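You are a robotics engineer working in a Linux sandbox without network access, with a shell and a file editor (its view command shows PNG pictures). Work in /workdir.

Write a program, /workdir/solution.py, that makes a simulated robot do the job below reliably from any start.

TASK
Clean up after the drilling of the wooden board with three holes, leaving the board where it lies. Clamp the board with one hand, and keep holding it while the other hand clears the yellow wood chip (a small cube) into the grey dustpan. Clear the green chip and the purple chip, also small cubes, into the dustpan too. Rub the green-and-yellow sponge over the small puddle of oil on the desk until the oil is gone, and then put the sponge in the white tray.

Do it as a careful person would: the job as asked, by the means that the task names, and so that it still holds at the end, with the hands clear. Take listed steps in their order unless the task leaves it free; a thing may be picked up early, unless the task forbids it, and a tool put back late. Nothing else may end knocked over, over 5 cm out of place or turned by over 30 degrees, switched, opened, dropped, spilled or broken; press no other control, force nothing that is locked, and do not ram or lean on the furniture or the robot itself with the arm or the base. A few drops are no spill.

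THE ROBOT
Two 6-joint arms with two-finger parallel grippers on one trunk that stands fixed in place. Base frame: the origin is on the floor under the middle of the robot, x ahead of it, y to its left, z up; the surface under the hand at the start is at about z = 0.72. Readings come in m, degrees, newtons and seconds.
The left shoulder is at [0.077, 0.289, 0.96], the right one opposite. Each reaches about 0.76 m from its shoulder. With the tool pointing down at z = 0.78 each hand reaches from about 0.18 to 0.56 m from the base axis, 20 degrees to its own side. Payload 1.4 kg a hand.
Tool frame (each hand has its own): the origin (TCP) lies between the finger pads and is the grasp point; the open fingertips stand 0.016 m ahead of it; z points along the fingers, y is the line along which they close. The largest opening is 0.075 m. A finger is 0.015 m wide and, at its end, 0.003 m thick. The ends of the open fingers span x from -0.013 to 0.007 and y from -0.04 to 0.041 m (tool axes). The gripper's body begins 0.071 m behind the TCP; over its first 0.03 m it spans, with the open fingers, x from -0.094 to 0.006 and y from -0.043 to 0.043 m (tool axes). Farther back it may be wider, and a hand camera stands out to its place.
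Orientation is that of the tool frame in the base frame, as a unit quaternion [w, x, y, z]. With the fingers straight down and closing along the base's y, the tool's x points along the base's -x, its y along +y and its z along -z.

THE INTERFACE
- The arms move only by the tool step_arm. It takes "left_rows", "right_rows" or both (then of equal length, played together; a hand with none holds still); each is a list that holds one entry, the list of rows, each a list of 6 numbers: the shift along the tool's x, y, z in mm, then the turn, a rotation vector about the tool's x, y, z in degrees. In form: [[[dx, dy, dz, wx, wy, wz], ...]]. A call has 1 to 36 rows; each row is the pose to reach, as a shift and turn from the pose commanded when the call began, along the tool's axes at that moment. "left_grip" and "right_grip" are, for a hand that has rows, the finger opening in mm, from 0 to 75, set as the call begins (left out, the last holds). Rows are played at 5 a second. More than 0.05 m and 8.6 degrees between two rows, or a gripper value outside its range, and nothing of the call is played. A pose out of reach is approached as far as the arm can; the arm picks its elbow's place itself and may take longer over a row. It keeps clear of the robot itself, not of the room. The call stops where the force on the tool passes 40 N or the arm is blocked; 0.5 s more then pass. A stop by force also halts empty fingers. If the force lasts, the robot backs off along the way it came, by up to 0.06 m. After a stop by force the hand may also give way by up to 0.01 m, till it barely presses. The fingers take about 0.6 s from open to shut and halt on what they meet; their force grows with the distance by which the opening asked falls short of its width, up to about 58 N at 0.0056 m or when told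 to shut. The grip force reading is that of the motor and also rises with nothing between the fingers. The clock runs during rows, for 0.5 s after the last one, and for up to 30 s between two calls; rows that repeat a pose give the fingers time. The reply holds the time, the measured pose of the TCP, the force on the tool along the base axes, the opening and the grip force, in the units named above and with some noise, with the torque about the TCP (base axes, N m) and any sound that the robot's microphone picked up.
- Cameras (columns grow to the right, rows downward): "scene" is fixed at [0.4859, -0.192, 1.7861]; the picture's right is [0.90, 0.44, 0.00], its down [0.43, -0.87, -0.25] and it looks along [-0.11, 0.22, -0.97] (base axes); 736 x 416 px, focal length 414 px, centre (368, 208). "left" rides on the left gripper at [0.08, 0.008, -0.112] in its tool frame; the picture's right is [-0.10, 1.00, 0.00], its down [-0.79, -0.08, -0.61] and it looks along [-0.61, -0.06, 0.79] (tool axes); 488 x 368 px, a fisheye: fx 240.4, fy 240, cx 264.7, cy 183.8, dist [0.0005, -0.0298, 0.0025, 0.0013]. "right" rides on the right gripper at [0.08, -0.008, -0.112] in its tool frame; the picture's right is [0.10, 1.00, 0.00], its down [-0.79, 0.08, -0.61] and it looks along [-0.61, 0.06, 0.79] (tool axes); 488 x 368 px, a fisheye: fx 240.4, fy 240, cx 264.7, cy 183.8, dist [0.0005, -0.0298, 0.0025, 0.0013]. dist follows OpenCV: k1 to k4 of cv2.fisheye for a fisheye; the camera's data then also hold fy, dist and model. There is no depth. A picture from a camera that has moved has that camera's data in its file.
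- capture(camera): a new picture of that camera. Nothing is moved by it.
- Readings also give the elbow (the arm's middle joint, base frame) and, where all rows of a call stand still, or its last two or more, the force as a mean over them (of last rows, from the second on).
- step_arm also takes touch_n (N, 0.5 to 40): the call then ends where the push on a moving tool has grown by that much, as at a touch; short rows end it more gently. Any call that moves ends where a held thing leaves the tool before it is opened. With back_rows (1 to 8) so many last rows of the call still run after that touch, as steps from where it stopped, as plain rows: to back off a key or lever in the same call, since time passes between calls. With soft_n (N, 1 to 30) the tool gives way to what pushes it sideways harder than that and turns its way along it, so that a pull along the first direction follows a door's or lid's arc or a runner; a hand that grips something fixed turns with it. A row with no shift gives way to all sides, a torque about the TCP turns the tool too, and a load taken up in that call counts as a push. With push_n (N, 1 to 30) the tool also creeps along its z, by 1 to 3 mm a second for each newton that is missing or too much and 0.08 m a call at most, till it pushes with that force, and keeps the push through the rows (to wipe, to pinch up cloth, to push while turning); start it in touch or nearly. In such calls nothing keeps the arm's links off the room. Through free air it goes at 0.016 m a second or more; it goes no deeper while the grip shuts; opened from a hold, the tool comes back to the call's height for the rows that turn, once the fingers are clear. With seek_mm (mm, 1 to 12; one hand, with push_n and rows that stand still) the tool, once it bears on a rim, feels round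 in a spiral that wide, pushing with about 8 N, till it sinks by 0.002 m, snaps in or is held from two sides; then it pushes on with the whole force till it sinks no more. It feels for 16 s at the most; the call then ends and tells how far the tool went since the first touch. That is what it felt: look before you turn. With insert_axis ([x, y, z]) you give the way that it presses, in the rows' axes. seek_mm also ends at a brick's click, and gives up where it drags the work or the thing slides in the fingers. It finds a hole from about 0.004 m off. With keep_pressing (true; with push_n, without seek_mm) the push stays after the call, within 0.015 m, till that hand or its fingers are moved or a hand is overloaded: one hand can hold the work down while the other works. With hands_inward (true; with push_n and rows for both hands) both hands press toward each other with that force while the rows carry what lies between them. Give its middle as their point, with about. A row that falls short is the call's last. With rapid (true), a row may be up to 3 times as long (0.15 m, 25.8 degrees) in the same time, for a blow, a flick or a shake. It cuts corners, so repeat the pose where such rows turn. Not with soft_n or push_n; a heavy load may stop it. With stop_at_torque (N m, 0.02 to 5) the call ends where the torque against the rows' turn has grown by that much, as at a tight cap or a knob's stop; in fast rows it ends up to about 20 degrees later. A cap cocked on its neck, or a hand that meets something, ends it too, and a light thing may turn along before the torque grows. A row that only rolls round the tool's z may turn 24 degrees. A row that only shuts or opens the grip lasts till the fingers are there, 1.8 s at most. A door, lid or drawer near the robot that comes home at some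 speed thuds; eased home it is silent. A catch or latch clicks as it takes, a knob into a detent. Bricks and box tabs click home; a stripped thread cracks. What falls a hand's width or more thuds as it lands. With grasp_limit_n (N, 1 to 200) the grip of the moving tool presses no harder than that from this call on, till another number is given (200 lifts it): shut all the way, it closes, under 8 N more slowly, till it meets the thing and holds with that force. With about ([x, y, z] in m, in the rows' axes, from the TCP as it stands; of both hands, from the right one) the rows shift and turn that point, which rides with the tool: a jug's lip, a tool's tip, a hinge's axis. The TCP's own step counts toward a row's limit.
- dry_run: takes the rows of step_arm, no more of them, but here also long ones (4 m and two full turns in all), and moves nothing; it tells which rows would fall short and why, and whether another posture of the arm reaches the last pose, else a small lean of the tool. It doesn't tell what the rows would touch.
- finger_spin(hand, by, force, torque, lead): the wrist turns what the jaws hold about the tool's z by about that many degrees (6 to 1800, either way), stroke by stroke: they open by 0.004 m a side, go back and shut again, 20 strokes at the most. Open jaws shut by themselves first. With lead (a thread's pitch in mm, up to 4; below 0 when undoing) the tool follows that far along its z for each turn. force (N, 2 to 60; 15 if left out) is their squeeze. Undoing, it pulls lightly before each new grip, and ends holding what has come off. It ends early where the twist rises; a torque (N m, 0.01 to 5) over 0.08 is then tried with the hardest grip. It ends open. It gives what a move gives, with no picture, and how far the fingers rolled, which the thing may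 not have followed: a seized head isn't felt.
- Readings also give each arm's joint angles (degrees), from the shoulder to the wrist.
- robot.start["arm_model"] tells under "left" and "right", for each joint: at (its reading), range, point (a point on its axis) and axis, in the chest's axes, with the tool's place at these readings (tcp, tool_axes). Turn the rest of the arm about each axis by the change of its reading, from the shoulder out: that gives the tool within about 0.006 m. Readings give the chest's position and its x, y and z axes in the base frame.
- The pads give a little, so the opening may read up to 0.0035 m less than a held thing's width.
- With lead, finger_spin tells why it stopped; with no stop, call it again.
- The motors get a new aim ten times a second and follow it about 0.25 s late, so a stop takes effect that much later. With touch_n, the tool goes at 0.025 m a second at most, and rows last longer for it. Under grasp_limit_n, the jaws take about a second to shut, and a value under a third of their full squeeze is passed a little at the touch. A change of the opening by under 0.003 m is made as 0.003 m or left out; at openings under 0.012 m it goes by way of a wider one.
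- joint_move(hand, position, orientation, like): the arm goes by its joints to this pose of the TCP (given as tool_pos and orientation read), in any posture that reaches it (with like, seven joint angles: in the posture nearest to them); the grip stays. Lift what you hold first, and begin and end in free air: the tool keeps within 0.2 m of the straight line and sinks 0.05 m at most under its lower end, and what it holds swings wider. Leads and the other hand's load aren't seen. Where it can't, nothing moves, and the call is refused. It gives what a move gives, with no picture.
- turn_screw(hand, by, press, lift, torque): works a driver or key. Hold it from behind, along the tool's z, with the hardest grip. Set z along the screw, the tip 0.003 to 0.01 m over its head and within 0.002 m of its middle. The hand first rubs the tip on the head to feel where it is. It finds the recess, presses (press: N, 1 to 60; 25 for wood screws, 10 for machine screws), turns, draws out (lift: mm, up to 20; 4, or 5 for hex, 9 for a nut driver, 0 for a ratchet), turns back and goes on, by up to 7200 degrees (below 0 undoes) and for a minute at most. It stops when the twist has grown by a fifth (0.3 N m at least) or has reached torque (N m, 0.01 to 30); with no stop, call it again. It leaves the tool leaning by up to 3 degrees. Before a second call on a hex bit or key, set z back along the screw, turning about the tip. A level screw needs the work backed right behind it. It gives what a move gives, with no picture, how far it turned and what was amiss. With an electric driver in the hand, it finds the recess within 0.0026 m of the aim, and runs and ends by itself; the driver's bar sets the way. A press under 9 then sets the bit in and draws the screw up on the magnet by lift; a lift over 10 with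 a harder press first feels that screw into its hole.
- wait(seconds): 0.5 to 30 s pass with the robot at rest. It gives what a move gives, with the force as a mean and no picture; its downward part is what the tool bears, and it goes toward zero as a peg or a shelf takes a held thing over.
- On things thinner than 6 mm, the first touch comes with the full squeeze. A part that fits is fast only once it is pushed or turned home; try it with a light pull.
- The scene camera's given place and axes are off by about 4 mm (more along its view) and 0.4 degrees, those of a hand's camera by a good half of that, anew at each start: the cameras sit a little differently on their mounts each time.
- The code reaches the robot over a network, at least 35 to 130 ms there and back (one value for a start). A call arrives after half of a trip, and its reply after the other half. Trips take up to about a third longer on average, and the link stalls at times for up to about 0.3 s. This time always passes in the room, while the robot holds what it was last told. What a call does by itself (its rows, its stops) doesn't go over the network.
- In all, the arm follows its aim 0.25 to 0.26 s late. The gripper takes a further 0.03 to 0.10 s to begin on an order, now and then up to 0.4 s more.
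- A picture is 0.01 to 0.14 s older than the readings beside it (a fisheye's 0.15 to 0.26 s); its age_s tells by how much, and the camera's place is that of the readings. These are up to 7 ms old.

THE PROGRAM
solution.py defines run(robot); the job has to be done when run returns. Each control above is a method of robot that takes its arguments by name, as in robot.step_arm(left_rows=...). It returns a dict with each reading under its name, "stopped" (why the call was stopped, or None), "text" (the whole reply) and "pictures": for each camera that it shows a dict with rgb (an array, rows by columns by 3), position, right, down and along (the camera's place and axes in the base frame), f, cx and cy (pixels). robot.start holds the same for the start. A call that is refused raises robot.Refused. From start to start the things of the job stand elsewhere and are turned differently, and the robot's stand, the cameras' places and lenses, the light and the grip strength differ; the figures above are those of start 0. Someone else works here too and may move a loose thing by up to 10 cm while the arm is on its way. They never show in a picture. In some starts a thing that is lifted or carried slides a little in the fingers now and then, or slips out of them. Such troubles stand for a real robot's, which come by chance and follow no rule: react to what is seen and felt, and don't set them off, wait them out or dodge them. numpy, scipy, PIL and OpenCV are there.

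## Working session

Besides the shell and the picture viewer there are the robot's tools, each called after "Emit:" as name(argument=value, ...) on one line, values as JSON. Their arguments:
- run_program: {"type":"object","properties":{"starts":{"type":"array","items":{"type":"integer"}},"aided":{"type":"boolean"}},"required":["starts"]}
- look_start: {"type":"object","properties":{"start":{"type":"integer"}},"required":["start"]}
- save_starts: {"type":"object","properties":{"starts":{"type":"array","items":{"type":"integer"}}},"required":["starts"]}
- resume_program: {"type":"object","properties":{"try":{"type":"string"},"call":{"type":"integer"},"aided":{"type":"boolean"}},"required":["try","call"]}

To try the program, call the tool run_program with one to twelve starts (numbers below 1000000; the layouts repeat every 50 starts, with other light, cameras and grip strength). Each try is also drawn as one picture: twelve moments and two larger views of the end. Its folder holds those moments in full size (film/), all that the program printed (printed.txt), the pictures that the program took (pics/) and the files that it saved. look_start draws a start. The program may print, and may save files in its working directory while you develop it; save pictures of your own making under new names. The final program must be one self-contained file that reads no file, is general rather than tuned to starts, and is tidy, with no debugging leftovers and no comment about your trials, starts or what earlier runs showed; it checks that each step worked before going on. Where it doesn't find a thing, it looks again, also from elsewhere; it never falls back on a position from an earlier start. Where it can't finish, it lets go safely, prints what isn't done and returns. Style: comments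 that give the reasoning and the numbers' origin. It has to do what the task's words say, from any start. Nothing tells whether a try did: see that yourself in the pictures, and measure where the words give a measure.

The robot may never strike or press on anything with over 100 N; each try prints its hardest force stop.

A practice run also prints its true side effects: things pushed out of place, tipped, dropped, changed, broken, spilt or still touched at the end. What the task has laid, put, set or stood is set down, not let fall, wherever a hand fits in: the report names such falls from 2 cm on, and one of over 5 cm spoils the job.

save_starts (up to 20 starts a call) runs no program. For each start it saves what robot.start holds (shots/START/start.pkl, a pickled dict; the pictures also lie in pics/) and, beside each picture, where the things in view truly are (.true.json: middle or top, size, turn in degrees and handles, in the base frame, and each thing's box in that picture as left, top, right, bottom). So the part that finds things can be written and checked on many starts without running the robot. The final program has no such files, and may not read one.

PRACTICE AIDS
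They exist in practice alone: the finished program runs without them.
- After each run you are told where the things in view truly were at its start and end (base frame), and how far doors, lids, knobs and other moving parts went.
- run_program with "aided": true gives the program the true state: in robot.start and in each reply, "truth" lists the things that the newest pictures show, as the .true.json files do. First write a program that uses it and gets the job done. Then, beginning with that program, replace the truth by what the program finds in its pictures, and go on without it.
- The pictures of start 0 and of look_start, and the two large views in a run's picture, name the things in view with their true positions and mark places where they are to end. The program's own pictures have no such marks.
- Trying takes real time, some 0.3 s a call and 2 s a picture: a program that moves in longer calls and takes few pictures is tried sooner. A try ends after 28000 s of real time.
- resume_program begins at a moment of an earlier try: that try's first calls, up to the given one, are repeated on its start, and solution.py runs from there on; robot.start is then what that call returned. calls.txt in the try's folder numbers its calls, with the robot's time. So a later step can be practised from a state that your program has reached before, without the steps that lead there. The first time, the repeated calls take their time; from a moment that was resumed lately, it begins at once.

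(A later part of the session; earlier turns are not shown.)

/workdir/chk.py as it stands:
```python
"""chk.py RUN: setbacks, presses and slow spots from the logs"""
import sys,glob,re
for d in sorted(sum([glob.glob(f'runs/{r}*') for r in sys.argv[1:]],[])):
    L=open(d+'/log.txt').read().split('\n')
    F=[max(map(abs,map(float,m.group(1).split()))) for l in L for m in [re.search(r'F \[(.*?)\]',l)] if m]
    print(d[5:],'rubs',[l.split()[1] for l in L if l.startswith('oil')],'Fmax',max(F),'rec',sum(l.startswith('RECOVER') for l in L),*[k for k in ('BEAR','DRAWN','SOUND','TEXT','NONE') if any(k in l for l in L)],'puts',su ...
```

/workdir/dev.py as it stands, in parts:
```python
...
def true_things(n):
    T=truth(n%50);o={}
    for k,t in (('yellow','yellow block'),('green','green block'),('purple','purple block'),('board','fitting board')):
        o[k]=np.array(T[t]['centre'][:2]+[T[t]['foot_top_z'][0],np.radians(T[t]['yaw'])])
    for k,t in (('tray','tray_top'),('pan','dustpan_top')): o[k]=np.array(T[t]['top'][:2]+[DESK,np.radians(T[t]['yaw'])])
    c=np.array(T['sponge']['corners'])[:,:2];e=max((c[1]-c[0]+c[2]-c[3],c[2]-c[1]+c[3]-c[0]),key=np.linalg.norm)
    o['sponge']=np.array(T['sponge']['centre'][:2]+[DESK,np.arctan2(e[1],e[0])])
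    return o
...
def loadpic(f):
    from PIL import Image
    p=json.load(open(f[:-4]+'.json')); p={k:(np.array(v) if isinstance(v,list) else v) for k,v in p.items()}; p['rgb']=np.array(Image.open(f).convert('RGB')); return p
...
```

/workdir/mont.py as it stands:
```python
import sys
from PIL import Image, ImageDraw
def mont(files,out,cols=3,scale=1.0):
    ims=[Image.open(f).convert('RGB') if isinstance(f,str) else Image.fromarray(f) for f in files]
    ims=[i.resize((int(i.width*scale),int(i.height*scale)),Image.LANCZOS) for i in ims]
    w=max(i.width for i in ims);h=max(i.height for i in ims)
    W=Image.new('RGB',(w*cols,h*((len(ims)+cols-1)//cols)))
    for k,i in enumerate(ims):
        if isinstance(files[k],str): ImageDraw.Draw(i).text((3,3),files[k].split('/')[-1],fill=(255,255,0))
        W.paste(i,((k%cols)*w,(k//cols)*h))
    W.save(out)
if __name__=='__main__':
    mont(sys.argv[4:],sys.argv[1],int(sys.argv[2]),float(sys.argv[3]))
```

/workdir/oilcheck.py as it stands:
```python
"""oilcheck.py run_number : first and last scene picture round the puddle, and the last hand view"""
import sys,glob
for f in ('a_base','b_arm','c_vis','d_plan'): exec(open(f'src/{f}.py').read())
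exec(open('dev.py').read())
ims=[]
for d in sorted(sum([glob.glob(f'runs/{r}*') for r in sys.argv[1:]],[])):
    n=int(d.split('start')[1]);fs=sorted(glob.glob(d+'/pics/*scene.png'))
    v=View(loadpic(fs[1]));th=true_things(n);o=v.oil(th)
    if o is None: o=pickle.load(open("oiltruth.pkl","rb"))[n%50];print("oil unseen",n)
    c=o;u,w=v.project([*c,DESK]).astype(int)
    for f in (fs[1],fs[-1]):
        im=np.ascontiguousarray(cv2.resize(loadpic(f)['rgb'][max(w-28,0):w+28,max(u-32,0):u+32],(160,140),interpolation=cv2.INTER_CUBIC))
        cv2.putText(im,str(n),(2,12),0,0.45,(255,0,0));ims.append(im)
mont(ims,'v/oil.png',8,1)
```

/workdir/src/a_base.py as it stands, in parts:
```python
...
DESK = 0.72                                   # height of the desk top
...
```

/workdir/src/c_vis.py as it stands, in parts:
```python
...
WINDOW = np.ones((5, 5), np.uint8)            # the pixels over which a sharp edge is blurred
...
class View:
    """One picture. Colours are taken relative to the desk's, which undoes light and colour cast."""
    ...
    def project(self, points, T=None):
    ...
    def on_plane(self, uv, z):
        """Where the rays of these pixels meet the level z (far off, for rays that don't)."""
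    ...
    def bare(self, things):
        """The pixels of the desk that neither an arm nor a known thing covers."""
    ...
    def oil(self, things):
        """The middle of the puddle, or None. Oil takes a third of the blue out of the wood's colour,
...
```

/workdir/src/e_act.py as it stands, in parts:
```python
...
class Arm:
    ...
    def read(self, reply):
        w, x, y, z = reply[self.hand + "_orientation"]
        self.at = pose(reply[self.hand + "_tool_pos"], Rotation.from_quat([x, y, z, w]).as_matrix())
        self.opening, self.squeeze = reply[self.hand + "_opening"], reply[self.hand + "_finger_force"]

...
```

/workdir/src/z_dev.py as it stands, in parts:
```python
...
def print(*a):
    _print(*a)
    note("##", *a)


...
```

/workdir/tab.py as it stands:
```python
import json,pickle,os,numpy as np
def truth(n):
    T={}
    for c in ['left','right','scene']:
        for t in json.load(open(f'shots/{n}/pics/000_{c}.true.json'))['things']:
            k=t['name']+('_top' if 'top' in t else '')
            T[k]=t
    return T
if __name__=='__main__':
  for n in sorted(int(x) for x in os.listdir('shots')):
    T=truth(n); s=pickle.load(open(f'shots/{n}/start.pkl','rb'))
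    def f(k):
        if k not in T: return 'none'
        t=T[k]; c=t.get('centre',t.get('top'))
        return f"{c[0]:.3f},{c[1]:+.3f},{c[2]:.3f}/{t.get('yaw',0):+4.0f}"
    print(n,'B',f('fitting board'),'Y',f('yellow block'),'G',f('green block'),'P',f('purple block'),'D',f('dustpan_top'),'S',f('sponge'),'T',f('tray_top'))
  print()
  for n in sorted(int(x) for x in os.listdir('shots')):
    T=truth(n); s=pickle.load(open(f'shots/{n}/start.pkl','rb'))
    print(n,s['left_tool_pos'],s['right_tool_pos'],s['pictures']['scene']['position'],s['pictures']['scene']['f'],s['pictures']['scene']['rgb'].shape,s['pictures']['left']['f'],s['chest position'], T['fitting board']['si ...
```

Emit:
run_program(starts=[552,553,554,556,557,562,568,570,572,575,577,581])

```text
start 552: the program ran to its end; ended at 339 s after 159 calls; force stops 0; side effects: none; picture: runs/042_start552/film.png
truly, at the start (base frame, m): fitting board middle [0.499, -0.118, 0.733], turned -28.0 degrees; yellow block middle [0.466, -0.18, 0.761], turned 17.0 degrees; dustpan top [0.611, 0.159, 0.725], turned 0.0 degrees; green block middle [0.303, -0.041, 0.735], turned -114.0 degrees; purple block middle [0.606, -0.088, 0.735], turned 68.0 degrees; sponge middle [0.57, -0.378, 0.736]; tray top [0.334, -0.315, 0.724], turned 91.0 degrees; sorting tray middle [0.334, -0.315, 0.736], turned 91.0 degrees; dustpan middle [0.573, 0.158, 0.752], turned 0.0 degrees
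truly, at the end (base frame, m): fitting board middle [0.498, -0.118, 0.733], turned -27.0 degrees; yellow block middle [0.609, 0.157, 0.739], turned 122.0 degrees; dustpan top [0.612, 0.158, 0.725], turned 0.0 degrees; green block middle [0.598, 0.226, 0.739], turned 0.0 degrees; purple block middle [0.614, 0.089, 0.739], turned 92.0 degrees; sponge middle [0.335, -0.307, 0.74]; tray top [0.334, -0.315, 0.724], turned 91.0 degrees; USB cable middle [0.311, 0.61, 0.722]; USB cable connector middle [0.316, 0.62, 0.723], turned 0.0 degrees; sorting tray middle [0.334, -0.315, 0.736], turned 91.0 degrees; ream of paper middle [0.62, 0.52, 0.746], turned 170.0 degrees
truly, parts that move: top black filing cabinet drawer slides from 0 (shut) to 415 (open) mm: 0 at the start, 0 to 0 on the way, 0 at the end; pedestal top drawer slides from 0 (shut) to 400 (open) mm: 0 at the start, 0 to 0 on the way, 0 at the end
Setback: the hand on the board is in the way
The job is done.

start 553: the program ran to its end; ended at 274 s after 142 calls; force stops 0; side effects: none; picture: runs/042_start553/film.png
truly, at the start (base frame, m): fitting board middle [0.487, -0.059, 0.733], turned 16.0 degrees; yellow block middle [0.506, -0.126, 0.761], turned 61.0 degrees; dustpan top [0.526, 0.278, 0.725], turned 9.0 degrees; green block middle [0.275, 0.072, 0.735], turned 88.0 degrees; purple block middle [0.636, -0.042, 0.735], turned 93.0 degrees; sponge middle [0.5, -0.302, 0.736]; tray top [0.323, -0.269, 0.724], turned -149.0 degrees; sorting tray middle [0.323, -0.269, 0.736], turned -149.0 degrees; dustpan middle [0.489, 0.272, 0.752], turned 9.0 degrees
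truly, at the end (base frame, m): fitting board middle [0.488, -0.062, 0.733], turned 15.0 degrees; yellow block middle [0.525, 0.279, 0.739], turned 106.0 degrees; dustpan top [0.526, 0.278, 0.725], turned 9.0 degrees; green block middle [0.532, 0.222, 0.739], turned 92.0 degrees; purple block middle [0.51, 0.344, 0.739], turned -135.0 degrees; sponge middle [0.321, -0.265, 0.74]; tray top [0.323, -0.269, 0.724], turned -149.0 degrees; USB cable middle [0.31, 0.66, 0.722]; USB cable connector middle [0.316, 0.67, 0.723], turned 0.0 degrees; sorting tray middle [0.323, -0.269, 0.736], turned -149.0 degrees; USB cable connector middle [0.257, 0.718, 0.723], turned -180.0 degrees; dustpan middle [0.489, 0.272, 0.752], turned 9.0 degrees; ream of paper middle [0.62, 0.57, 0.746], turned 170.0 degrees
truly, parts that move: top black filing cabinet drawer slides from 0 (shut) to 415 (open) mm: 0 at the start, 0 to 0 on the way, 0 at the end
The job is done.

start 554: the program ran to its end; ended at 260 s after 138 calls; force stops 0; side effects: none; picture: runs/042_start554/film.png
truly, at the start (base frame, m): fitting board middle [0.481, 0.057, 0.733], turned -81.0 degrees; yellow block middle [0.412, 0.046, 0.761], turned -36.0 degrees; dustpan top [0.548, 0.325, 0.725], turned 179.0 degrees; green block middle [0.269, 0.084, 0.735], turned -35.0 degrees; purple block middle [0.647, 0.106, 0.735], turned -110.0 degrees; sponge middle [0.542, -0.134, 0.736]; tray top [0.283, -0.216, 0.724], turned 84.0 degrees; sorting tray middle [0.283, -0.216, 0.736], turned 84.0 degrees; dustpan middle [0.586, 0.324, 0.752], turned 179.0 degrees
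truly, at the end (base frame, m): fitting board middle [0.487, 0.037, 0.733], turned -91.0 degrees; yellow block middle [0.548, 0.325, 0.739], turned 28.0 degrees; dustpan top [0.549, 0.325, 0.725], turned 179.0 degrees; green block middle [0.547, 0.268, 0.739], turned 0.0 degrees; purple block middle [0.544, 0.393, 0.739], turned -89.0 degrees; sponge middle [0.289, -0.21, 0.74]; tray top [0.283, -0.216, 0.724], turned 84.0 degrees; USB cable middle [0.261, 0.71, 0.722]; sorting tray middle [0.283, -0.216, 0.736], turned 84.0 degrees; dustpan middle [0.587, 0.324, 0.752], turned 179.0 degrees; ream of paper middle [0.57, 0.62, 0.746], turned 170.0 degrees
Setback: the right hand doesn't get to the board
Setback: the right arm was stopped: it fell short
The job is done.

start 556: the program ran to its end; ended at 398 s after 176 calls; force stops 0; side effects: none; picture: runs/042_start556/film.png
truly, at the start (base frame, m): fitting board middle [0.484, -0.173, 0.733], turned -17.0 degrees; yellow block middle [0.463, -0.24, 0.761], turned 28.0 degrees; dustpan top [0.515, 0.22, 0.725], turned -175.0 degrees; green block middle [0.45, 0.034, 0.735], turned 125.0 degrees; purple block middle [0.556, 0.041, 0.735], turned 91.0 degrees; sponge middle [0.487, -0.327, 0.736]; tray top [0.332, -0.264, 0.724], turned 77.0 degrees; sorting tray middle [0.332, -0.264, 0.736], turned 77.0 degrees; dustpan middle [0.553, 0.224, 0.752], turned -175.0 degrees
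truly, at the end (base frame, m): fitting board middle [0.485, -0.175, 0.733], turned -18.0 degrees; yellow block middle [0.512, 0.225, 0.739], turned 62.0 degrees; dustpan top [0.516, 0.22, 0.725], turned -175.0 degrees; green block middle [0.512, 0.291, 0.739], turned 45.0 degrees; purple block middle [0.526, 0.161, 0.739], turned 15.0 degrees; sponge middle [0.336, -0.264, 0.74]; tray top [0.334, -0.265, 0.724], turned 77.0 degrees; sorting tray middle [0.334, -0.265, 0.736], turned 77.0 degrees; dustpan middle [0.554, 0.223, 0.752], turned -175.0 degrees; ream of paper middle [0.62, 0.57, 0.746], turned 170.0 degrees
truly, parts that move: top black filing cabinet drawer slides from 0 (shut) to 415 (open) mm: 0 at the start, 0 to 0 on the way, 0 at the end
Setback: as the left hand sees the yellow, it can't get there this way
Setback: the yellow has been moved
Setback: the hand on the board is in the way
The job is done.

start 557: the program ran to its end; ended at 230 s after 118 calls; force stops 0; side effects: none; picture: runs/042_start557/film.png
truly, at the start (base frame, m): fitting board middle [0.539, -0.066, 0.733], turned -83.0 degrees; yellow block middle [0.47, -0.075, 0.761], turned -38.0 degrees; dustpan top [0.584, 0.24, 0.725], turned 6.0 degrees; green block middle [0.328, 0.049, 0.735], turned 131.0 degrees; purple block middle [0.58, 0.057, 0.735], turned 134.0 degrees; sponge middle [0.576, -0.23, 0.736]; tray top [0.342, -0.24, 0.724], turned -25.0 degrees; sorting tray middle [0.342, -0.24, 0.736], turned -25.0 degrees; dustpan middle [0.547, 0.236, 0.752], turned 6.0 degrees
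truly, at the end (base frame, m): fitting board middle [0.54, -0.066, 0.733], turned -82.0 degrees; yellow block middle [0.588, 0.246, 0.739], turned -30.0 degrees; dustpan top [0.585, 0.24, 0.725], turned 6.0 degrees; green block middle [0.571, 0.192, 0.739], turned 121.0 degrees; purple block middle [0.575, 0.298, 0.739], turned 136.0 degrees; sponge middle [0.353, -0.242, 0.74]; tray top [0.342, -0.24, 0.724], turned -25.0 degrees; USB cable middle [0.311, 0.66, 0.722]; sorting tray middle [0.342, -0.24, 0.736], turned -25.0 degrees; ream of paper middle [0.62, 0.57, 0.746], turned 170.0 degrees
The job is done.

start 562: the program ran to its end; ended at 326 s after 165 calls; force stops 0; side effects: none; picture: runs/042_start562/film.png
truly, at the start (base frame, m): fitting board middle [0.53, -0.043, 0.733], turned 36.0 degrees; yellow block middle [0.571, -0.1, 0.761], turned 81.0 degrees; dustpan top [0.497, 0.214, 0.725], turned 4.0 degrees; green block middle [0.346, -0.001, 0.735], turned -101.0 degrees; purple block middle [0.659, -0.031, 0.735], turned 13.0 degrees; sponge middle [0.534, -0.309, 0.736]; tray top [0.365, -0.254, 0.724], turned -89.0 degrees; sorting tray middle [0.365, -0.254, 0.736], turned -89.0 degrees; dustpan middle [0.459, 0.211, 0.752], turned 4.0 degrees
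truly, at the end (base frame, m): fitting board middle [0.532, -0.042, 0.733], turned 35.0 degrees; yellow block middle [0.498, 0.215, 0.739], turned 149.0 degrees; dustpan top [0.499, 0.213, 0.725], turned 4.0 degrees; green block middle [0.496, 0.283, 0.739], turned -89.0 degrees; purple block middle [0.497, 0.146, 0.739], turned 151.0 degrees; sponge middle [0.368, -0.259, 0.74]; tray top [0.365, -0.254, 0.724], turned -89.0 degrees; USB cable middle [0.311, 0.66, 0.722]; USB cable connector middle [0.316, 0.67, 0.723], turned 0.0 degrees; sorting tray middle [0.365, -0.254, 0.736], turned -89.0 degrees; USB cable connector middle [0.257, 0.718, 0.723], turned 180.0 degrees; dustpan middle [0.462, 0.211, 0.752], turned 4.0 degrees; ream of paper middle [0.62, 0.57, 0.746], turned 170.0 degrees
Setback: as the right hand sees the purple, it can't get there this way
The job is done.

start 568: the program ran to its end; ended at 256 s after 139 calls; force stops 0; side effects: none; picture: runs/042_start568/film.png
truly, at the start (base frame, m): fitting board middle [0.539, -0.042, 0.733], turned -80.0 degrees; yellow block middle [0.47, -0.055, 0.761], turned -35.0 degrees; dustpan top [0.444, 0.281, 0.725], turned 4.0 degrees; green block middle [0.451, 0.071, 0.735], turned -122.0 degrees; purple block middle [0.679, 0.173, 0.735], turned 82.0 degrees; sponge middle [0.573, -0.185, 0.736]; tray top [0.332, -0.19, 0.724], turned -26.0 degrees; sorting tray middle [0.332, -0.19, 0.736], turned -26.0 degrees; dustpan middle [0.406, 0.279, 0.752], turned 4.0 degrees
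truly, at the end (base frame, m): fitting board middle [0.537, -0.049, 0.733], turned -82.0 degrees; yellow block middle [0.444, 0.279, 0.739], turned 45.0 degrees; dustpan top [0.445, 0.282, 0.725], turned 4.0 degrees; green block middle [0.443, 0.351, 0.739], turned -136.0 degrees; purple block middle [0.449, 0.213, 0.739], turned 42.0 degrees; sponge middle [0.334, -0.193, 0.74]; tray top [0.332, -0.19, 0.724], turned -26.0 degrees; dustpan middle [0.407, 0.279, 0.752], turned 4.0 degrees; sorting tray middle [0.332, -0.19, 0.736], turned -26.0 degrees; ream of paper middle [0.62, 0.62, 0.746], turned 170.0 degrees
truly, parts that move: top black filing cabinet drawer slides from 0 (shut) to 415 (open) mm: 0 at the start, 0 to 0 on the way, 0 at the end
Setback: the right hand doesn't get to the board
Setback: the right arm was stopped: it fell short
The job is done.

start 570: the program ran to its end; ended at 599 s after 264 calls; force stops 0; side effects: none; picture: runs/042_start570/film.png
truly, at the start (base frame, m): fitting board middle [0.502, -0.045, 0.733], turned -55.0 degrees; yellow block middle [0.445, -0.085, 0.761], turned -10.0 degrees; dustpan top [0.448, 0.221, 0.725], turned -9.0 degrees; green block middle [0.22, -0.003, 0.735], turned 80.0 degrees; purple block middle [0.652, 0.013, 0.735], turned -176.0 degrees; sponge middle [0.437, -0.269, 0.736]; tray top [0.285, -0.275, 0.724], turned 130.0 degrees; dustpan middle [0.411, 0.227, 0.752], turned -9.0 degrees; sorting tray middle [0.285, -0.275, 0.736], turned 130.0 degrees
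truly, at the end (base frame, m): fitting board middle [0.492, -0.04, 0.733], turned -53.0 degrees; yellow block middle [0.45, 0.222, 0.739], turned -9.0 degrees; dustpan top [0.449, 0.221, 0.725], turned -9.0 degrees; green block middle [0.46, 0.283, 0.739], turned -5.0 degrees; purple block middle [0.441, 0.167, 0.739], turned 75.0 degrees; sponge middle [0.281, -0.27, 0.74]; tray top [0.285, -0.275, 0.724], turned 130.0 degrees; sorting tray middle [0.285, -0.275, 0.736], turned 130.0 degrees; dustpan middle [0.411, 0.226, 0.752], turned -9.0 degrees; ream of paper middle [0.57, 0.57, 0.746], turned 170.0 degrees
truly, parts that move: top black filing cabinet drawer slides from 0 (shut) to 415 (open) mm: 0 at the start, 0 to 0 on the way, 0 at the end
Setback: as the left hand sees the yellow, it can't get there this way
Setback: the left hand doesn't see the yellow
Setback: the left hand has missed the yellow
Setback: the right arm was stopped: it fell short
Setback: the yellow has been moved
The job is done.

start 572: the program ran to its end; ended at 276 s after 145 calls; force stops 0; side effects: none; picture: runs/042_start572/film.png
truly, at the start (base frame, m): fitting board middle [0.613, -0.123, 0.733], turned 103.0 degrees; yellow block middle [0.681, -0.108, 0.761], turned 148.0 degrees; dustpan top [0.596, 0.278, 0.725], turned -178.0 degrees; green block middle [0.452, -0.005, 0.735], turned -50.0 degrees; purple block middle [0.681, 0.11, 0.735], turned -56.0 degrees; sponge middle [0.668, -0.294, 0.736]; tray top [0.385, -0.29, 0.724], turned 54.0 degrees; sorting tray middle [0.385, -0.29, 0.736], turned 54.0 degrees; dustpan middle [0.634, 0.279, 0.752], turned -178.0 degrees
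truly, at the end (base frame, m): fitting board middle [0.616, -0.123, 0.733], turned 103.0 degrees; yellow block middle [0.599, 0.28, 0.739], turned 165.0 degrees; dustpan top [0.596, 0.278, 0.725], turned -178.0 degrees; green block middle [0.597, 0.212, 0.739], turned -1.0 degrees; purple block middle [0.6, 0.336, 0.739], turned -28.0 degrees; sponge middle [0.392, -0.284, 0.74]; tray top [0.385, -0.29, 0.724], turned 54.0 degrees; USB cable middle [0.361, 0.66, 0.722]; sorting tray middle [0.385, -0.29, 0.736], turned 54.0 degrees; USB cable connector middle [0.366, 0.669, 0.723], turned 0.0 degrees; USB cable connector middle [0.307, 0.718, 0.723], turned 180.0 degrees
truly, parts that move: top black filing cabinet drawer slides from 0 (shut) to 415 (open) mm: 0 at the start, 0 to 0 on the way, 0 at the end; pedestal top drawer slides from 0 (shut) to 400 (open) mm: 0 at the start, 0 to 0 on the way, 0 at the end
The job is done.

start 575: the program ran to its end; ended at 388 s after 202 calls; force stops 0; side effects: none; picture: runs/042_start575/film.png
truly, at the start (base frame, m): fitting board middle [0.647, -0.16, 0.733], turned -84.0 degrees; yellow block middle [0.577, -0.168, 0.761], turned -39.0 degrees; dustpan top [0.589, 0.166, 0.725], turned -1.0 degrees; green block middle [0.4, -0.009, 0.735], turned -158.0 degrees; purple block middle [0.664, -0.04, 0.735], turned 88.0 degrees; sponge middle [0.653, -0.314, 0.736]; tray top [0.417, -0.279, 0.724], turned -80.0 degrees; sorting tray middle [0.417, -0.279, 0.736], turned -80.0 degrees; dustpan middle [0.551, 0.167, 0.752], turned -1.0 degrees
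truly, at the end (base frame, m): fitting board middle [0.652, -0.158, 0.733], turned -85.0 degrees; yellow block middle [0.595, 0.163, 0.739], turned -30.0 degrees; dustpan top [0.59, 0.166, 0.725], turned -1.0 degrees; green block middle [0.589, 0.224, 0.739], turned -85.0 degrees; purple block middle [0.59, 0.093, 0.739], turned -179.0 degrees; sponge middle [0.413, -0.277, 0.74]; tray top [0.417, -0.279, 0.724], turned -80.0 degrees; sorting tray middle [0.417, -0.279, 0.736], turned -80.0 degrees
truly, parts that move: top black filing cabinet drawer slides from 0 (shut) to 415 (open) mm: 0 at the start, 0 to 0 on the way, 0 at the end
Setback: the yellow has been moved
Setback: the right hand doesn't get to the purple
The job is done.

start 577: the program ran to its end; ended at 431 s after 217 calls; force stops 0; side effects: none; picture: runs/042_start577/film.png
truly, at the start (base frame, m): fitting board middle [0.613, -0.053, 0.733], turned -91.0 degrees; yellow block middle [0.543, -0.052, 0.761], turned -46.0 degrees; dustpan top [0.518, 0.274, 0.725], turned 7.0 degrees; green block middle [0.43, 0.057, 0.735], turned -43.0 degrees; purple block middle [0.741, 0.079, 0.735], turned -41.0 degrees; sponge middle [0.612, -0.142, 0.736]; tray top [0.45, -0.214, 0.724], turned 70.0 degrees; sorting tray middle [0.45, -0.214, 0.736], turned 70.0 degrees; dustpan middle [0.481, 0.27, 0.752], turned 7.0 degrees
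truly, at the end (base frame, m): fitting board middle [0.613, -0.053, 0.733], turned -91.0 degrees; yellow block middle [0.514, 0.284, 0.739], turned -89.0 degrees; dustpan top [0.517, 0.276, 0.725], turned 7.0 degrees; green block middle [0.524, 0.231, 0.739], turned -29.0 degrees; purple block middle [0.755, 0.059, 0.735], turned -28.0 degrees; sponge middle [0.455, -0.205, 0.74]; tray top [0.45, -0.214, 0.724], turned 70.0 degrees; USB cable middle [0.361, 0.71, 0.722]; USB cable connector middle [0.366, 0.719, 0.723], turned 0.0 degrees; USB cable connector middle [0.307, 0.768, 0.723], turned 180.0 degrees; sorting tray middle [0.45, -0.214, 0.736], turned 70.0 degrees; dustpan middle [0.479, 0.271, 0.752], turned 7.0 degrees
Setback: as the right hand sees the board, it can't get there this way
Setback: as the left hand sees the purple, it can't get there this way
Setback: no hand has a way to take the purple to the pan
Setback: no hand has a way to take the purple to the pan
Not done: the purple chip isn't in the dustpan; the oil isn't wiped up.

start 581: the program ran to its end; ended at 393 s after 191 calls; force stops 0; side effects: none; picture: runs/042_start581/film.png
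truly, at the start (base frame, m): fitting board middle [0.583, -0.143, 0.733], turned -79.0 degrees; yellow block middle [0.514, -0.157, 0.761], turned -34.0 degrees; dustpan top [0.547, 0.227, 0.725], turned -165.0 degrees; green block middle [0.346, -0.003, 0.735], turned -7.0 degrees; purple block middle [0.599, -0.035, 0.735], turned 79.0 degrees; sponge middle [0.548, -0.273, 0.736]; tray top [0.393, -0.274, 0.724], turned -103.0 degrees; sorting tray middle [0.393, -0.274, 0.736], turned -103.0 degrees; dustpan middle [0.584, 0.237, 0.752], turned -165.0 degrees
truly, at the end (base frame, m): fitting board middle [0.586, -0.146, 0.733], turned -80.0 degrees; yellow block middle [0.542, 0.223, 0.739], turned 14.0 degrees; dustpan top [0.548, 0.227, 0.725], turned -165.0 degrees; green block middle [0.536, 0.286, 0.739], turned 165.0 degrees; purple block middle [0.563, 0.169, 0.739], turned 30.0 degrees; sponge middle [0.396, -0.264, 0.74]; tray top [0.393, -0.274, 0.724], turned -103.0 degrees; USB cable middle [0.361, 0.66, 0.722]; USB cable connector middle [0.366, 0.669, 0.723], turned 0.0 degrees; sorting tray middle [0.393, -0.274, 0.736], turned -103.0 degrees; dustpan middle [0.584, 0.237, 0.752], turned -165.0 degrees
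truly, parts that move: top black filing cabinet drawer slides from 0 (shut) to 415 (open) mm: 0 at the start, 0 to 0 on the way, 0 at the end
Not done: the oil isn't wiped up.
```

```bash
cd /workdir && python3 chk.py 042; python3 oilcheck.py 042; grep -n "oil" runs/042_start581/log.txt | cut -c1-60,200-330 | tail -22
```

```text
042_start552 rubs ['0', '0'] Fmax 11.0 rec 2 BEAR puts 4
042_start553 rubs ['0', '0'] Fmax 11.0 rec 0 puts 5
042_start554 rubs ['0', '0'] Fmax 12.0 rec 2 TEXT puts 4
042_start556 rubs ['0', '0'] Fmax 11.0 rec 3 puts 4
042_start557 rubs ['0', '0'] Fmax 11.0 rec 0 puts 4
042_start562 rubs ['0', '0'] Fmax 14.0 rec 1 DRAWN puts 5
042_start568 rubs ['0', '0'] Fmax 14.0 rec 2 TEXT puts 4
042_start570 rubs ['0', '0'] Fmax 11.0 rec 6 BEAR TEXT NONE puts 5
042_start572 rubs ['0', '0'] Fmax 10.0 rec 0 DRAWN puts 4
042_start575 rubs ['0', '0'] Fmax 12.0 rec 2 BEAR DRAWN puts 5
042_start577 rubs ['2', '55', '46', '35', '17', '32', '65', '55'] Fmax 15.0 rec 15 BEAR DRAWN puts 3
042_start581 rubs ['210', '217', '220', '222', '243', '211', '225', '216'] Fmax 13.0 rec 0 puts 4
4:survey boa(0.581 -0.136 0.720 281) pan(0.548 0.228 0.720 1unseen set() oil [ 0.40119582 -0.07342898] clutter 3
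45:survey boa(0.583 -0.139 0.720 281) pan(0.550 0.224 0.720  unseen {'tray', 'sponge', 'board'} oil [ 0.40260956 -0.07664542] clutter 3
78:survey boa(0.592 -0.138 0.720 280) pan(0.556 0.229 0.720 unseen set() oil [ 0.40843565 -0.07206284] clutter 2
109:survey boa(0.586 -0.141 0.720 280) pan(0.550 0.226 0.720 unseen set() oil [ 0.40225876 -0.07462523] clutter 3
130:survey boa(0.581 -0.146 0.720 280) pan(0.545 0.221 0.7209751104 -0.07959285] clutter 2
131:oil 210 open 1.00 (array([-0.033, -0.03 ]), array([0.019
140:survey boa(0.581 -0.146 0.720 280) pan(0.545 0.221 0.7209751104 -0.07959285] clutter 3
141:oil 217 open 1.00 (array([-0.037, -0.034]), array([0.018
150:survey boa(0.581 -0.146 0.720 280) pan(0.545 0.221 0.7209751104 -0.07959285] clutter 3
151:oil 220 open 1.00 (array([-0.039, -0.03 ]), array([0.04 
160:survey boa(0.581 -0.146 0.720 280) pan(0.545 0.221 0.7209751104 -0.07959285] clutter 3
161:oil 222 open 1.00 (array([-0.037, -0.026]), array([0.045
169:survey boa(0.581 -0.146 0.720 280) pan(0.545 0.221 0.7209751104 -0.07959285] clutter 3
170:oil 243 open 1.00 (array([-0.039, -0.032]), array([0.018
179:survey boa(0.581 -0.146 0.720 280) pan(0.545 0.221 0.7209751104 -0.07959285] clutter 3
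180:oil 211 open 1.00 (array([-0.037, -0.029]), array([0.019
188:survey boa(0.581 -0.146 0.720 280) pan(0.545 0.221 0.720751104 -0.07959285] clutter 3
189:oil 225 open 1.00 (array([-0.039, -0.04 ]), array([0.017
198:survey boa(0.581 -0.146 0.720 280) pan(0.545 0.221 0.7209751104 -0.07959285] clutter 3
199:oil 216 open 1.00 (array([-0.037, -0.026]), array([0.04 
215:survey boa(0.585 -0.144 0.720 280) pan(0.549 0.223 0.720) unseen set() oil [ 0.40157237 -0.07820049] clutter 3
216:## Not done: the oil isn't wiped up.
```

View /workdir/v/oil.png

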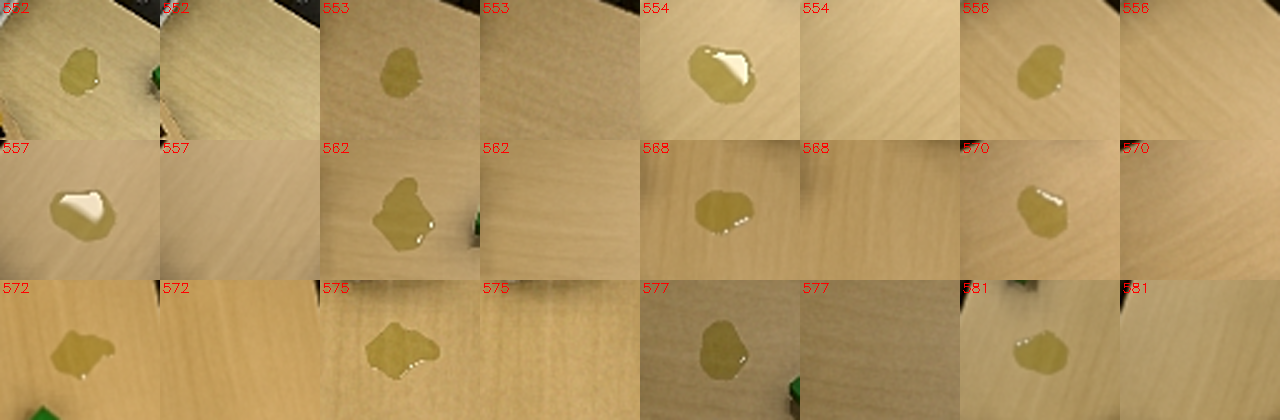

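```bash
cd /workdir && cat oilcheck.py; ls runs/042_start581/pics | grep scene | grep png | tr '\n' ' '; ls runs/042_start577/pics | grep scene | grep png | tr '\n' ' '; grep -n "^oil\|capture scene" runs/042_start577/log.txt | cut -c1-120 | tail -30
```

```text
"""oilcheck.py run_number : first and last scene picture round the puddle, and the last hand view"""
import sys,glob
for f in ('a_base','b_arm','c_vis','d_plan'): exec(open(f'src/{f}.py').read())
exec(open('dev.py').read())
ims=[]
for d in sorted(sum([glob.glob(f'runs/{r}*') for r in sys.argv[1:]],[])):
    n=int(d.split('start')[1]);fs=sorted(glob.glob(d+'/pics/*scene.png'))
    v=View(loadpic(fs[1]));th=true_things(n);o=v.oil(th)
    if o is None: o=pickle.load(open("oiltruth.pkl","rb"))[n%50];print("oil unseen",n)
    c=o;u,w=v.project([*c,DESK]).astype(int)
    for f in (fs[1],fs[-1]):
        im=np.ascontiguousarray(cv2.resize(loadpic(f)['rgb'][max(w-28,0):w+28,max(u-32,0):u+32],(160,140),interpolation=cv2.INTER_CUBIC))
        cv2.putText(im,str(n),(2,12),0,0.45,(255,0,0));ims.append(im)
mont(ims,'v/oil.png',8,1)
000_scene.png 004_scene.png 045_scene.png 082_scene.png 113_scene.png 135_scene.png 147_scene.png 158_scene.png 169_scene.png 179_scene.png 190_scene.png 200_scene.png 211_scene.png 224_scene.png 000_scene.png 004_scene.png 013_scene.png 057_scene.png 088_scene.png 097_scene.png 106_scene.png 123_scene.png 125_scene.png 127_scene.png 129_scene.png 131_scene.png 133_scene.png 156_scene.png 166_scene.png 176_scene.png 186_scene.png 196_scene.png 206_scene.png 216_scene.png 226_scene.png 238_scene.png 240_scene.png 242_scene.png 244_scene.png 246_scene.png 248_scene.png 250_scene.png 252_scene.png 123:  [98] capture scene
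129:  [100] capture scene
134:  [102] capture scene
139:  [104] capture scene
144:  [106] capture scene
149:  [108] capture scene
172:  [128] capture scene
174:oil 2 open 1.00 (array([ 0.032, -0.029]), array([0.034, 0.015]))
181:  [137] capture scene
183:oil 55 open 1.00 (array([ 0.014, -0.019]), array([0.041, 0.031]))
190:  [146] capture scene
192:oil 46 open 1.00 (array([ 0.014, -0.042]), array([0.044, 0.027]))
199:  [155] capture scene
201:oil 35 open 1.00 (array([ 0.012, -0.037]), array([0.042, 0.02 ]))
208:  [164] capture scene
210:oil 17 open 1.00 (array([ 0.029, -0.023]), array([0.035, 0.033]))
217:  [173] capture scene
219:oil 32 open 1.00 (array([ 0.026, -0.024]), array([0.041, 0.027]))
226:  [182] capture scene
228:oil 65 open 1.00 (array([ 0.012, -0.042]), array([0.044, 0.033]))
235:  [191] capture scene
237:oil 55 open 1.00 (array([ 0.029, -0.016]), array([0.045, 0.033]))
252:  [203] capture scene
258:  [205] capture scene
263:  [207] capture scene
268:  [209] capture scene
273:  [211] capture scene
278:  [213] capture scene
283:  [215] capture scene
288:  [217] capture scene
```

```bash
cd /workdir && cat > t77.py <<'E'
import sys,glob
for f in ('a_base','b_arm','c_vis','d_plan'): exec(open(f'src/{f}.py').read())
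exec(open('dev.py').read())
ims=[]
for d,fs in (('042_start581',('004','135','169','224')),('042_start577',('004','166','216','252'))):
    n=int(d.split('start')[1]);th=true_things(n)
    v0=View(loadpic(f'runs/{d}/pics/004_scene.png'));o=v0.oil(th);u,w=v0.project([*o,DESK]).astype(int)
    for f in fs:
        v=View(loadpic(f'runs/{d}/pics/{f}_scene.png'),desk=v0.desk)
        ch=cv2.morphologyEx(v.tint,cv2.MORPH_GRADIENT,WINDOW)
        sl=np.s_[max(w-50,0):w+50,max(u-55,0):u+55]
        ims.append(cv2.resize(v.rgb[sl],None,fx=2,fy=2,interpolation=cv2.INTER_CUBIC))
        ims.append(cv2.resize(np.repeat((ch[sl]*1000).clip(0,255).astype(np.uint8)[...,None],3,2),None,fx=2,fy=2,interpolation=cv2.INTER_NEAREST))
        print(d,f,v.desk,np.percentile(ch[w-15:w+15,u-15:u+15],[50,90,100]).round(3))
mont(ims,'v/st.png',8,1)
E
python3 t77.py
```

```text
042_start581 004 [164.982 138.772  82.721] [0.068 0.358 0.421]
042_start581 135 [164.859 138.566  82.435] [0.08  0.185 0.282]
042_start581 169 [164.881 138.624  82.482] [0.084 0.209 0.289]
042_start581 224 [166.004 139.704  83.583] [0.016 0.023 0.034]
042_start577 004 [144.594 120.463  75.284] [0.117 0.403 0.47 ]
042_start577 166 [140.483 116.459  71.231] [0.054 0.096 0.172]
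042_start577 216 [140.534 116.57   71.287] [0.057 0.109 0.185]
042_start577 252 [145.176 120.902  75.562] [0.033 0.046 0.061]
```

View /workdir/v/st.png

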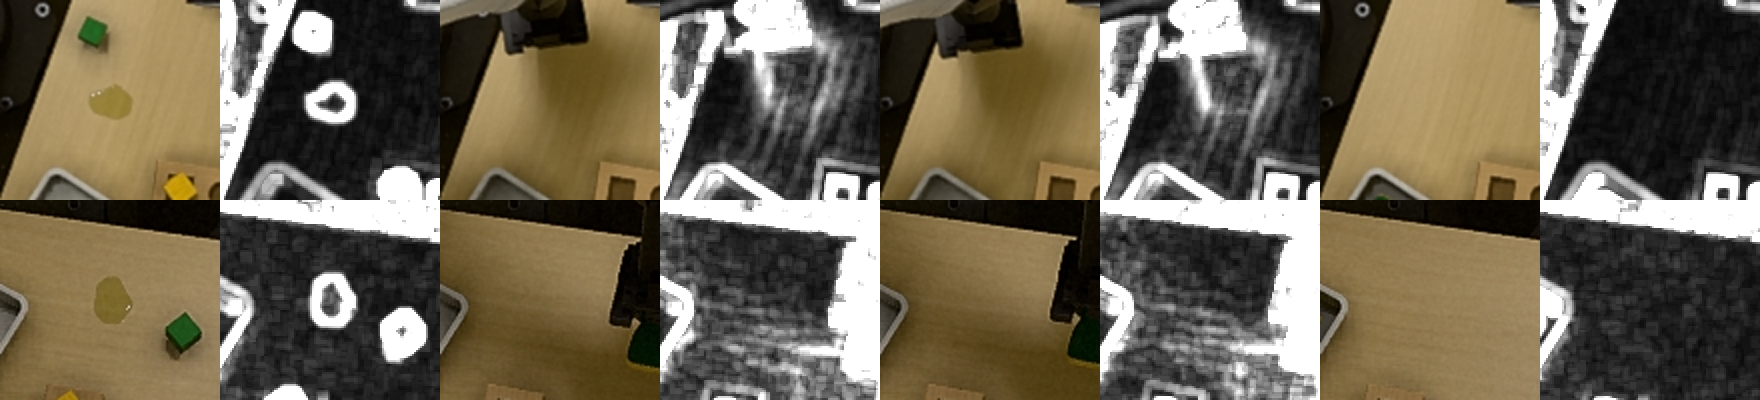

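```bash
cd /workdir && cat > t78.py <<'E'
"""gradient of tint - k*light: at wiped spots (arm near) and at puddle rims"""
import sys,glob,re
for f in ('a_base','b_arm','c_vis','d_plan'): exec(open(f'src/{f}.py').read())
exec(open('dev.py').read())
K=[0,.2,.4,.6,.8,1.0];A=[];B=[];names=[]
for d in sorted(glob.glob('runs/03[4-9]*')+glob.glob('runs/04[02]*')):
    n=int(d.split('start')[1]);fs=sorted(glob.glob(d+'/pics/*scene.png'))
    try: L=open(d+'/log.txt').read().split('\n')
    except: continue
    try: th=true_things(n)
    except: continue
    v0=View(loadpic(fs[1]));o=v0.oil(th)
    if o is None: continue
    vv,uu=np.indices(v0.open.shape);P=v0.on_plane(np.stack([uu,vv],-1),DESK)[...,:2];near=np.linalg.norm(P-o,axis=-1)<.04
    g=lambda v,k:cv2.morphologyEx(v.tint-k*v.light,cv2.MORPH_GRADIENT,WINDOW)
    b=cv2.erode(v0.bare(th).astype(np.uint8),WINDOW)>0
    B.append([np.percentile(g(v0,k)[near&b],80) for k in K])
    idx=0
    for l in L:
        if 'capture scene' in l: idx+=1
        if l.startswith('oil ') and l.split()[1].isdigit() and idx<len(fs):
            v=View(loadpic(fs[idx]),desk=v0.desk);m=near&b&(cv2.erode(v.light,np.ones((9,9),np.uint8))>-1.2)
            A.append([g(v,k)[m].max() for k in K]);names.append((d[5:],fs[idx][-13:-10],l.split()[1]))
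A,B=np.array(A),np.array(B);print(len(A),len(B))
print('wiped',np.percentile(A,[50,90,97,100],axis=0).round(3),sep='\n');print('rim',np.percentile(B,[0,5,50],axis=0).round(3),sep='\n')
for i in np.argsort(-A[:,0])[:24:2]: print(names[i],A[i].round(2))
E
python3 t78.py
```

```text
74 32
wiped
[[0.06  0.057 0.059 0.061 0.071 0.082]
 [0.247 0.215 0.184 0.16  0.138 0.128]
 [0.292 0.256 0.22  0.184 0.155 0.138]
 [0.327 0.281 0.235 0.198 0.176 0.159]]
rim
[[0.189 0.147 0.1   0.087 0.106 0.145]
 [0.217 0.16  0.112 0.097 0.133 0.148]
 [0.323 0.291 0.258 0.229 0.199 0.184]]
('042_start581', '200', '225') [0.33 0.28 0.24 0.19 0.16 0.14]
('042_start581', '158', '220') [0.29 0.26 0.22 0.18 0.15 0.13]
('042_start581', '179', '243') [0.29 0.25 0.22 0.18 0.15 0.13]
('042_start581', '211', '216') [0.28 0.24 0.21 0.17 0.14 0.12]
('042_start577', '206', '32') [0.19 0.17 0.15 0.14 0.12 0.11]
('042_start577', '166', '55') [0.17 0.14 0.12 0.1  0.1  0.12]
('042_start577', '226', '55') [0.16 0.14 0.12 0.11 0.11 0.13]
('042_start577', '186', '35') [0.15 0.13 0.11 0.1  0.11 0.14]
('042_start575', '213', '0') [0.13 0.11 0.09 0.1  0.1  0.11]
('040_start510', '135', '0') [0.12 0.1  0.09 0.08 0.1  0.11]
('042_start575', '223', '0') [0.1  0.1  0.1  0.1  0.11 0.11]
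('040_start507', '129', '0') [0.1  0.09 0.09 0.09 0.09 0.09]
```

```bash
cd /workdir && sed -n 1,45p runs/042_start554/log.txt | cut -c1-260; echo; sed -n 5,30p runs/042_start568/log.txt | cut -c1-260
```

```text
  [1] 4.0 l n16 at [0.269 0.472 0.98 ] e [-0.7  1.5 -0.1] 0.3 F [3. 1. 2.] o 75.1 g 0.1  
  [2] 8.4 r n18 at [ 0.27  -0.472  0.98 ] e [-0.4 -1.5  0.5] 0.5 F [ 3. -1.  2.] o 75.1 g 0.0  
  [3] capture scene
survey boa(0.481 0.054 0.720 279) pan(0.548 0.318 0.720 179) tra(0.285 -0.218 0.720 84) spo(0.543 -0.137 0.720 12) yel(0.413 0.043 0.746 54) gre(0.270 0.080 0.720 56) pur(0.647 0.103 0.720 70) unseen set() oil [ 0.29960752 -0.03406997] clutter 1
plan left yellow 3.8 2.2s pick 0.9 [0.403 0.049 0.765] h-36 l55 c0 partner 1.9 [0.572 0.059 0.75 ] h+99 l42 c-20 gap 51
  [5] 19.9 r n35 at [0.571 0.062 0.801] e [-1.5  3.2  1.1] 0.4 F [ 0. -0.  1.] o 35.2 g 0.1  
  [6] capture right
sight board [1.5 8.5 0. ] -1.5 dz -1.2 tilt [ 0.1 -0.7] share 1.00
  [7] 21.0 r n1 at [0.573 0.064 0.801] e [-0.9 -1.3 -0.8] 0.4 F [-8. -5. -0.] o 35.2 g 0.0  
  [8] 22.3 r n3 at [0.572 0.065 0.775] e [-1.3 -0.4 -1. ] 0.7 F [-5. -3.  2.] o 35.2 g 0.0  
  [9] capture right
sight board [-0.1  0.   0. ] 0.4 dz 0.1 tilt [-0.1 -0.1] share 1.00
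  [10] 23.8 r n3 at [0.581 0.072 0.77 ] e [ 7.5  5.7 18.5] 2.4 F [-4. -3.  5.] o 35.2 g 0.0  
  [11] 25.0 r n2 at [0.582 0.072 0.769] e [ 8.4  5.5 17.4] 2.9 F [3. 1. 7.] o 34.8 g 0.1  
  [12] 26.1 r n2 at [0.581 0.072 0.768] e [ 7.6  6.2 16.5] 2.8 F [-1. -2. 10.] o 34.8 g 0.0  
  [13] 27.3 r n2 at [0.581 0.072 0.767] e [ 7.3  6.  15.6] 2.4 F [-4. -4. 12.] o 34.8 g 0.1  
## Setback: the right hand doesn't get to the board
RECOVER 1
  [15] 29.1 r n1 at [0.581 0.072 0.767]  F [-6. -4. 12.] o 34.8 g 0.0 ['grasp_limit_n'] 
  [16] 30.5 r n3 at [0.563 0.059 0.761] e [-11.   -7.3 -39.9] 4.7 F [-2.  0.  0.] o 34.8 g 0.1  it fell short
TEXT right_joint angles: [31.4, 72.1, 0.0, 45.7, 33.1, 61.5, -65.2]
## Setback: the right arm was stopped: it fell short
RECOVER 2
  [19] 39.9 r n35 at [ 0.267 -0.467  1.002] e [-3.3  3.2 22.3] 4.4 F [ 4. -2.  2.] o 35.2 g 0.0  
  [20] capture scene
survey boa(0.483 0.042 0.720 270) pan(0.549 0.325 0.720 179) tra(0.286 -0.211 0.720 84) spo(0.544 -0.131 0.720 13) yel(0.415 0.042 0.746 44) gre(0.271 0.087 0.720 55) pur(0.648 0.109 0.720 70) unseen set() oil [ 0.30070938 -0.0272168 ] clutter 1
plan left yellow 3.1 2.7s pick 0.8 [0.407 0.05  0.766] h-46 l50 c0 partner 1.8 [0.575 0.033 0.751] h+90 l40 c-10 gap 55
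  [22] 50.6 r n32 at [0.574 0.033 0.8  ] e [-1.4  0.3 -1.3] 0.3 F [-6. -4.  1.] o 35.2 g 0.0  
  [23] capture right
sight board [0.4 1.  0. ] -1.6 dz -0.2 tilt [ 0.2 -0.7] share 1.00
  [24] 51.9 r n2 at [0.576 0.03  0.777] e [ 0.3 -0.5  0.6] 0.0 F [1. 1. 2.] o 35.2 g 0.1  
  [25] capture right
sight board [ 1.4 -1.7  0. ] -0.0 dz 0.4 tilt [-0.  -0.3] share 1.00
  [26] 53.4 r n3 at [0.577 0.03  0.752] e [0.  0.2 1.5] 0.2 F [-7. -3.  2.] o 35.2 g 0.4  
arrived board
  [27] 55.6 r n1 at [0.578 0.03  0.75 ]  F [-1.  0.  2.] o 16.6 g 15.8 ['grasp_limit_n'] 
plan left yellow 2.0 0.1s pick 0.8 [0.409 0.049 0.766] h-46 l50 c0 partner 0.0 [0.578 0.03  0.75 ] h+89 l41 c-9 gap 58
  [29] 61.9 l n24 at [0.408 0.047 0.817] e [-0.5 -2.1  0.6] 0.5 F [0. 1. 3.] o 59.9 g 0.1  
  [30] capture left
sight yellow [ 2.3 -5.7  0. ] -0.5 dz 1.8 tilt [-0.8 -0.2] share 0.97
  [31] 63.0 l n1 at [0.41  0.045 0.813] e [-1.   1.2 -2. ] 0.3 F [-3.  2.  1.] o 59.9 g 0.1  
  [32] 64.1 l n2 at [0.412 0.042 0.792] e [ 1.1 -1.4  2.1] 0.2 F [0. 0. 2.] o 59.9 g 0.2  
  [33] capture left
sight yellow [-0.7  1.2  0. ] -0.5 dz -1.0 tilt [0.  0.2] share 0.92
  [34] 65.6 l n3 at [0.411 0.045 0.766] e [ 0.1 -0.1 -0. ] 0.3 F [-0. -0.  2.] o 59.9 g 0.0  

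plan left yellow 6.2 2.6s pick 1.3 [ 0.466 -0.053  0.765] h-28 l55 c0 partner 3.3 [ 0.634 -0.04   0.749] h+100 l44 c-30 gap 42
  [5] 18.8 r n31 at [ 0.63  -0.037  0.796] e [-3.5  2.8 -3.4] 0.7 F [-4. -1.  2.] o 34.9 g 0.1  
  [6] capture right
sight board [-6.3  4.4  0. ] -1.7 dz 7.8 tilt [ 2.9 -2.2] share 0.37
  [7] 20.5 r n2 at [ 0.63  -0.038  0.793] e [ 2.5 -0.7  1.6] 0.5 F [-7. -3.  1.] o 34.9 g 0.0  
  [8] 21.9 r n3 at [ 0.627 -0.038  0.767] e [-0.5 -0.3  0.8] 0.1 F [-4. -1.  3.] o 34.9 g 0.1  
  [9] capture right
sight board [ 3.2 -3.4  0. ] 0.8 dz 5.0 tilt [-2.1 -3.4] share 1.00
  [10] 23.3 r n2 at [ 0.63  -0.039  0.76 ] e [-0.9  0.8 -1. ] 0.1 F [-14.  -3.   3.] o 34.9 g 0.0  
  [11] 24.7 r n3 at [ 0.635 -0.037  0.745] e [4.3 3.1 8.8] 1.1 F [-7. -1.  3.] o 34.9 g 0.1  
  [12] 25.6 r n1 at [ 0.635 -0.037  0.745] e [3.8 2.7 8.6] 1.2 F [-0.  0.  5.] o 34.9 g 0.1  
  [13] 26.6 r n1 at [ 0.634 -0.037  0.744] e [3.6 2.8 7.9] 1.4 F [-2. -0.  7.] o 34.9 g 0.0  
  [14] 27.6 r n1 at [ 0.634 -0.037  0.744] e [3.5 2.6 7.8] 1.3 F [-1. -1.  7.] o 34.9 g 0.0  
## Setback: the right hand doesn't get to the board
RECOVER 1
  [16] 29.4 r n1 at [ 0.634 -0.037  0.744]  F [ 0. -1.  6.] o 34.9 g 0.0 ['grasp_limit_n'] 
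  [17] 31.0 r n4 at [ 0.62  -0.047  0.755] e [-11.4  -7.5 -31.2] 4.3 F [ 3.  0. -1.] o 34.9 g 0.0  it fell short
TEXT right_joint angles: [19.0, 71.4, 0.0, 49.8, 31.7, 56.2, -79.2]
## Setback: the right arm was stopped: it fell short
RECOVER 2
  [20] 39.4 r n30 at [ 0.268 -0.467  0.984] e [-2.4  2.9  3.8] 0.7 F [ 4. -3.  2.] o 34.9 g 0.0  
  [21] capture scene
survey boa(0.537 -0.049 0.720 279) pan(0.448 0.279 0.720 4) tra(0.334 -0.192 0.720 154) spo(0.576 -0.188 0.720 49) yel(0.469 -0.060 0.746 53) gre(0.454 0.068 0.720 56) pur(0.683 0.169 0.720 79) unseen set() oil [ 0.35229238 -0.03264561] clutter 3
plan left yellow 5.5 3.2s pick 1.3 [ 0.459 -0.054  0.765] h-29 l55 c0 partner 3.3 [ 0.628 -0.044  0.751] h+99 l32 c-20 gap 51
  [23] 50.4 r n31 at [ 0.624 -0.042  0.795] e [-3.8  1.3 -5.9] 0.8 F [-10.  -4.  -0.] o 34.9 g 0.0  
  [24] capture right
```

```bash
cd /workdir && ls runs/042_start554/pics | grep png | head -8 | tr '\n' ' '; ls runs/042_start568/pics | grep png | head -8 | tr '\n' ' '; head -20 runs/042_start554/calls.txt | cut -c1-100; python3 mont.py v/m.png 3 1.0 $(ls runs/042_start554/pics/*right.png | sed -n '2,3p;5p') $(ls runs/042_start568/pics/*right.png | sed -n '2,3p;5p')
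```

```text
000_left.png 000_right.png 000_scene.png 004_scene.png 008_right.png 012_right.png 025_scene.png 029_right.png 000_left.png 000_right.png 000_scene.png 004_scene.png 008_right.png 012_right.png 026_scene.png 030_right.png 1 4.0 s step_arm
2 8.4 s step_arm
3 8.5 s capture
4 16.9 s step_arm
5 19.9 s step_arm
6 19.9 s capture
7 21.0 s step_arm
8 22.3 s step_arm
9 22.4 s capture
10 23.8 s step_arm
11 25.0 s step_arm
12 26.1 s step_arm
13 27.3 s step_arm
14 28.4 s wait
15 29.1 s step_arm
16 30.5 s step_arm
17 31.6 s wait
18 37.0 s step_arm
19 39.9 s step_arm
20 40.0 s capture
```

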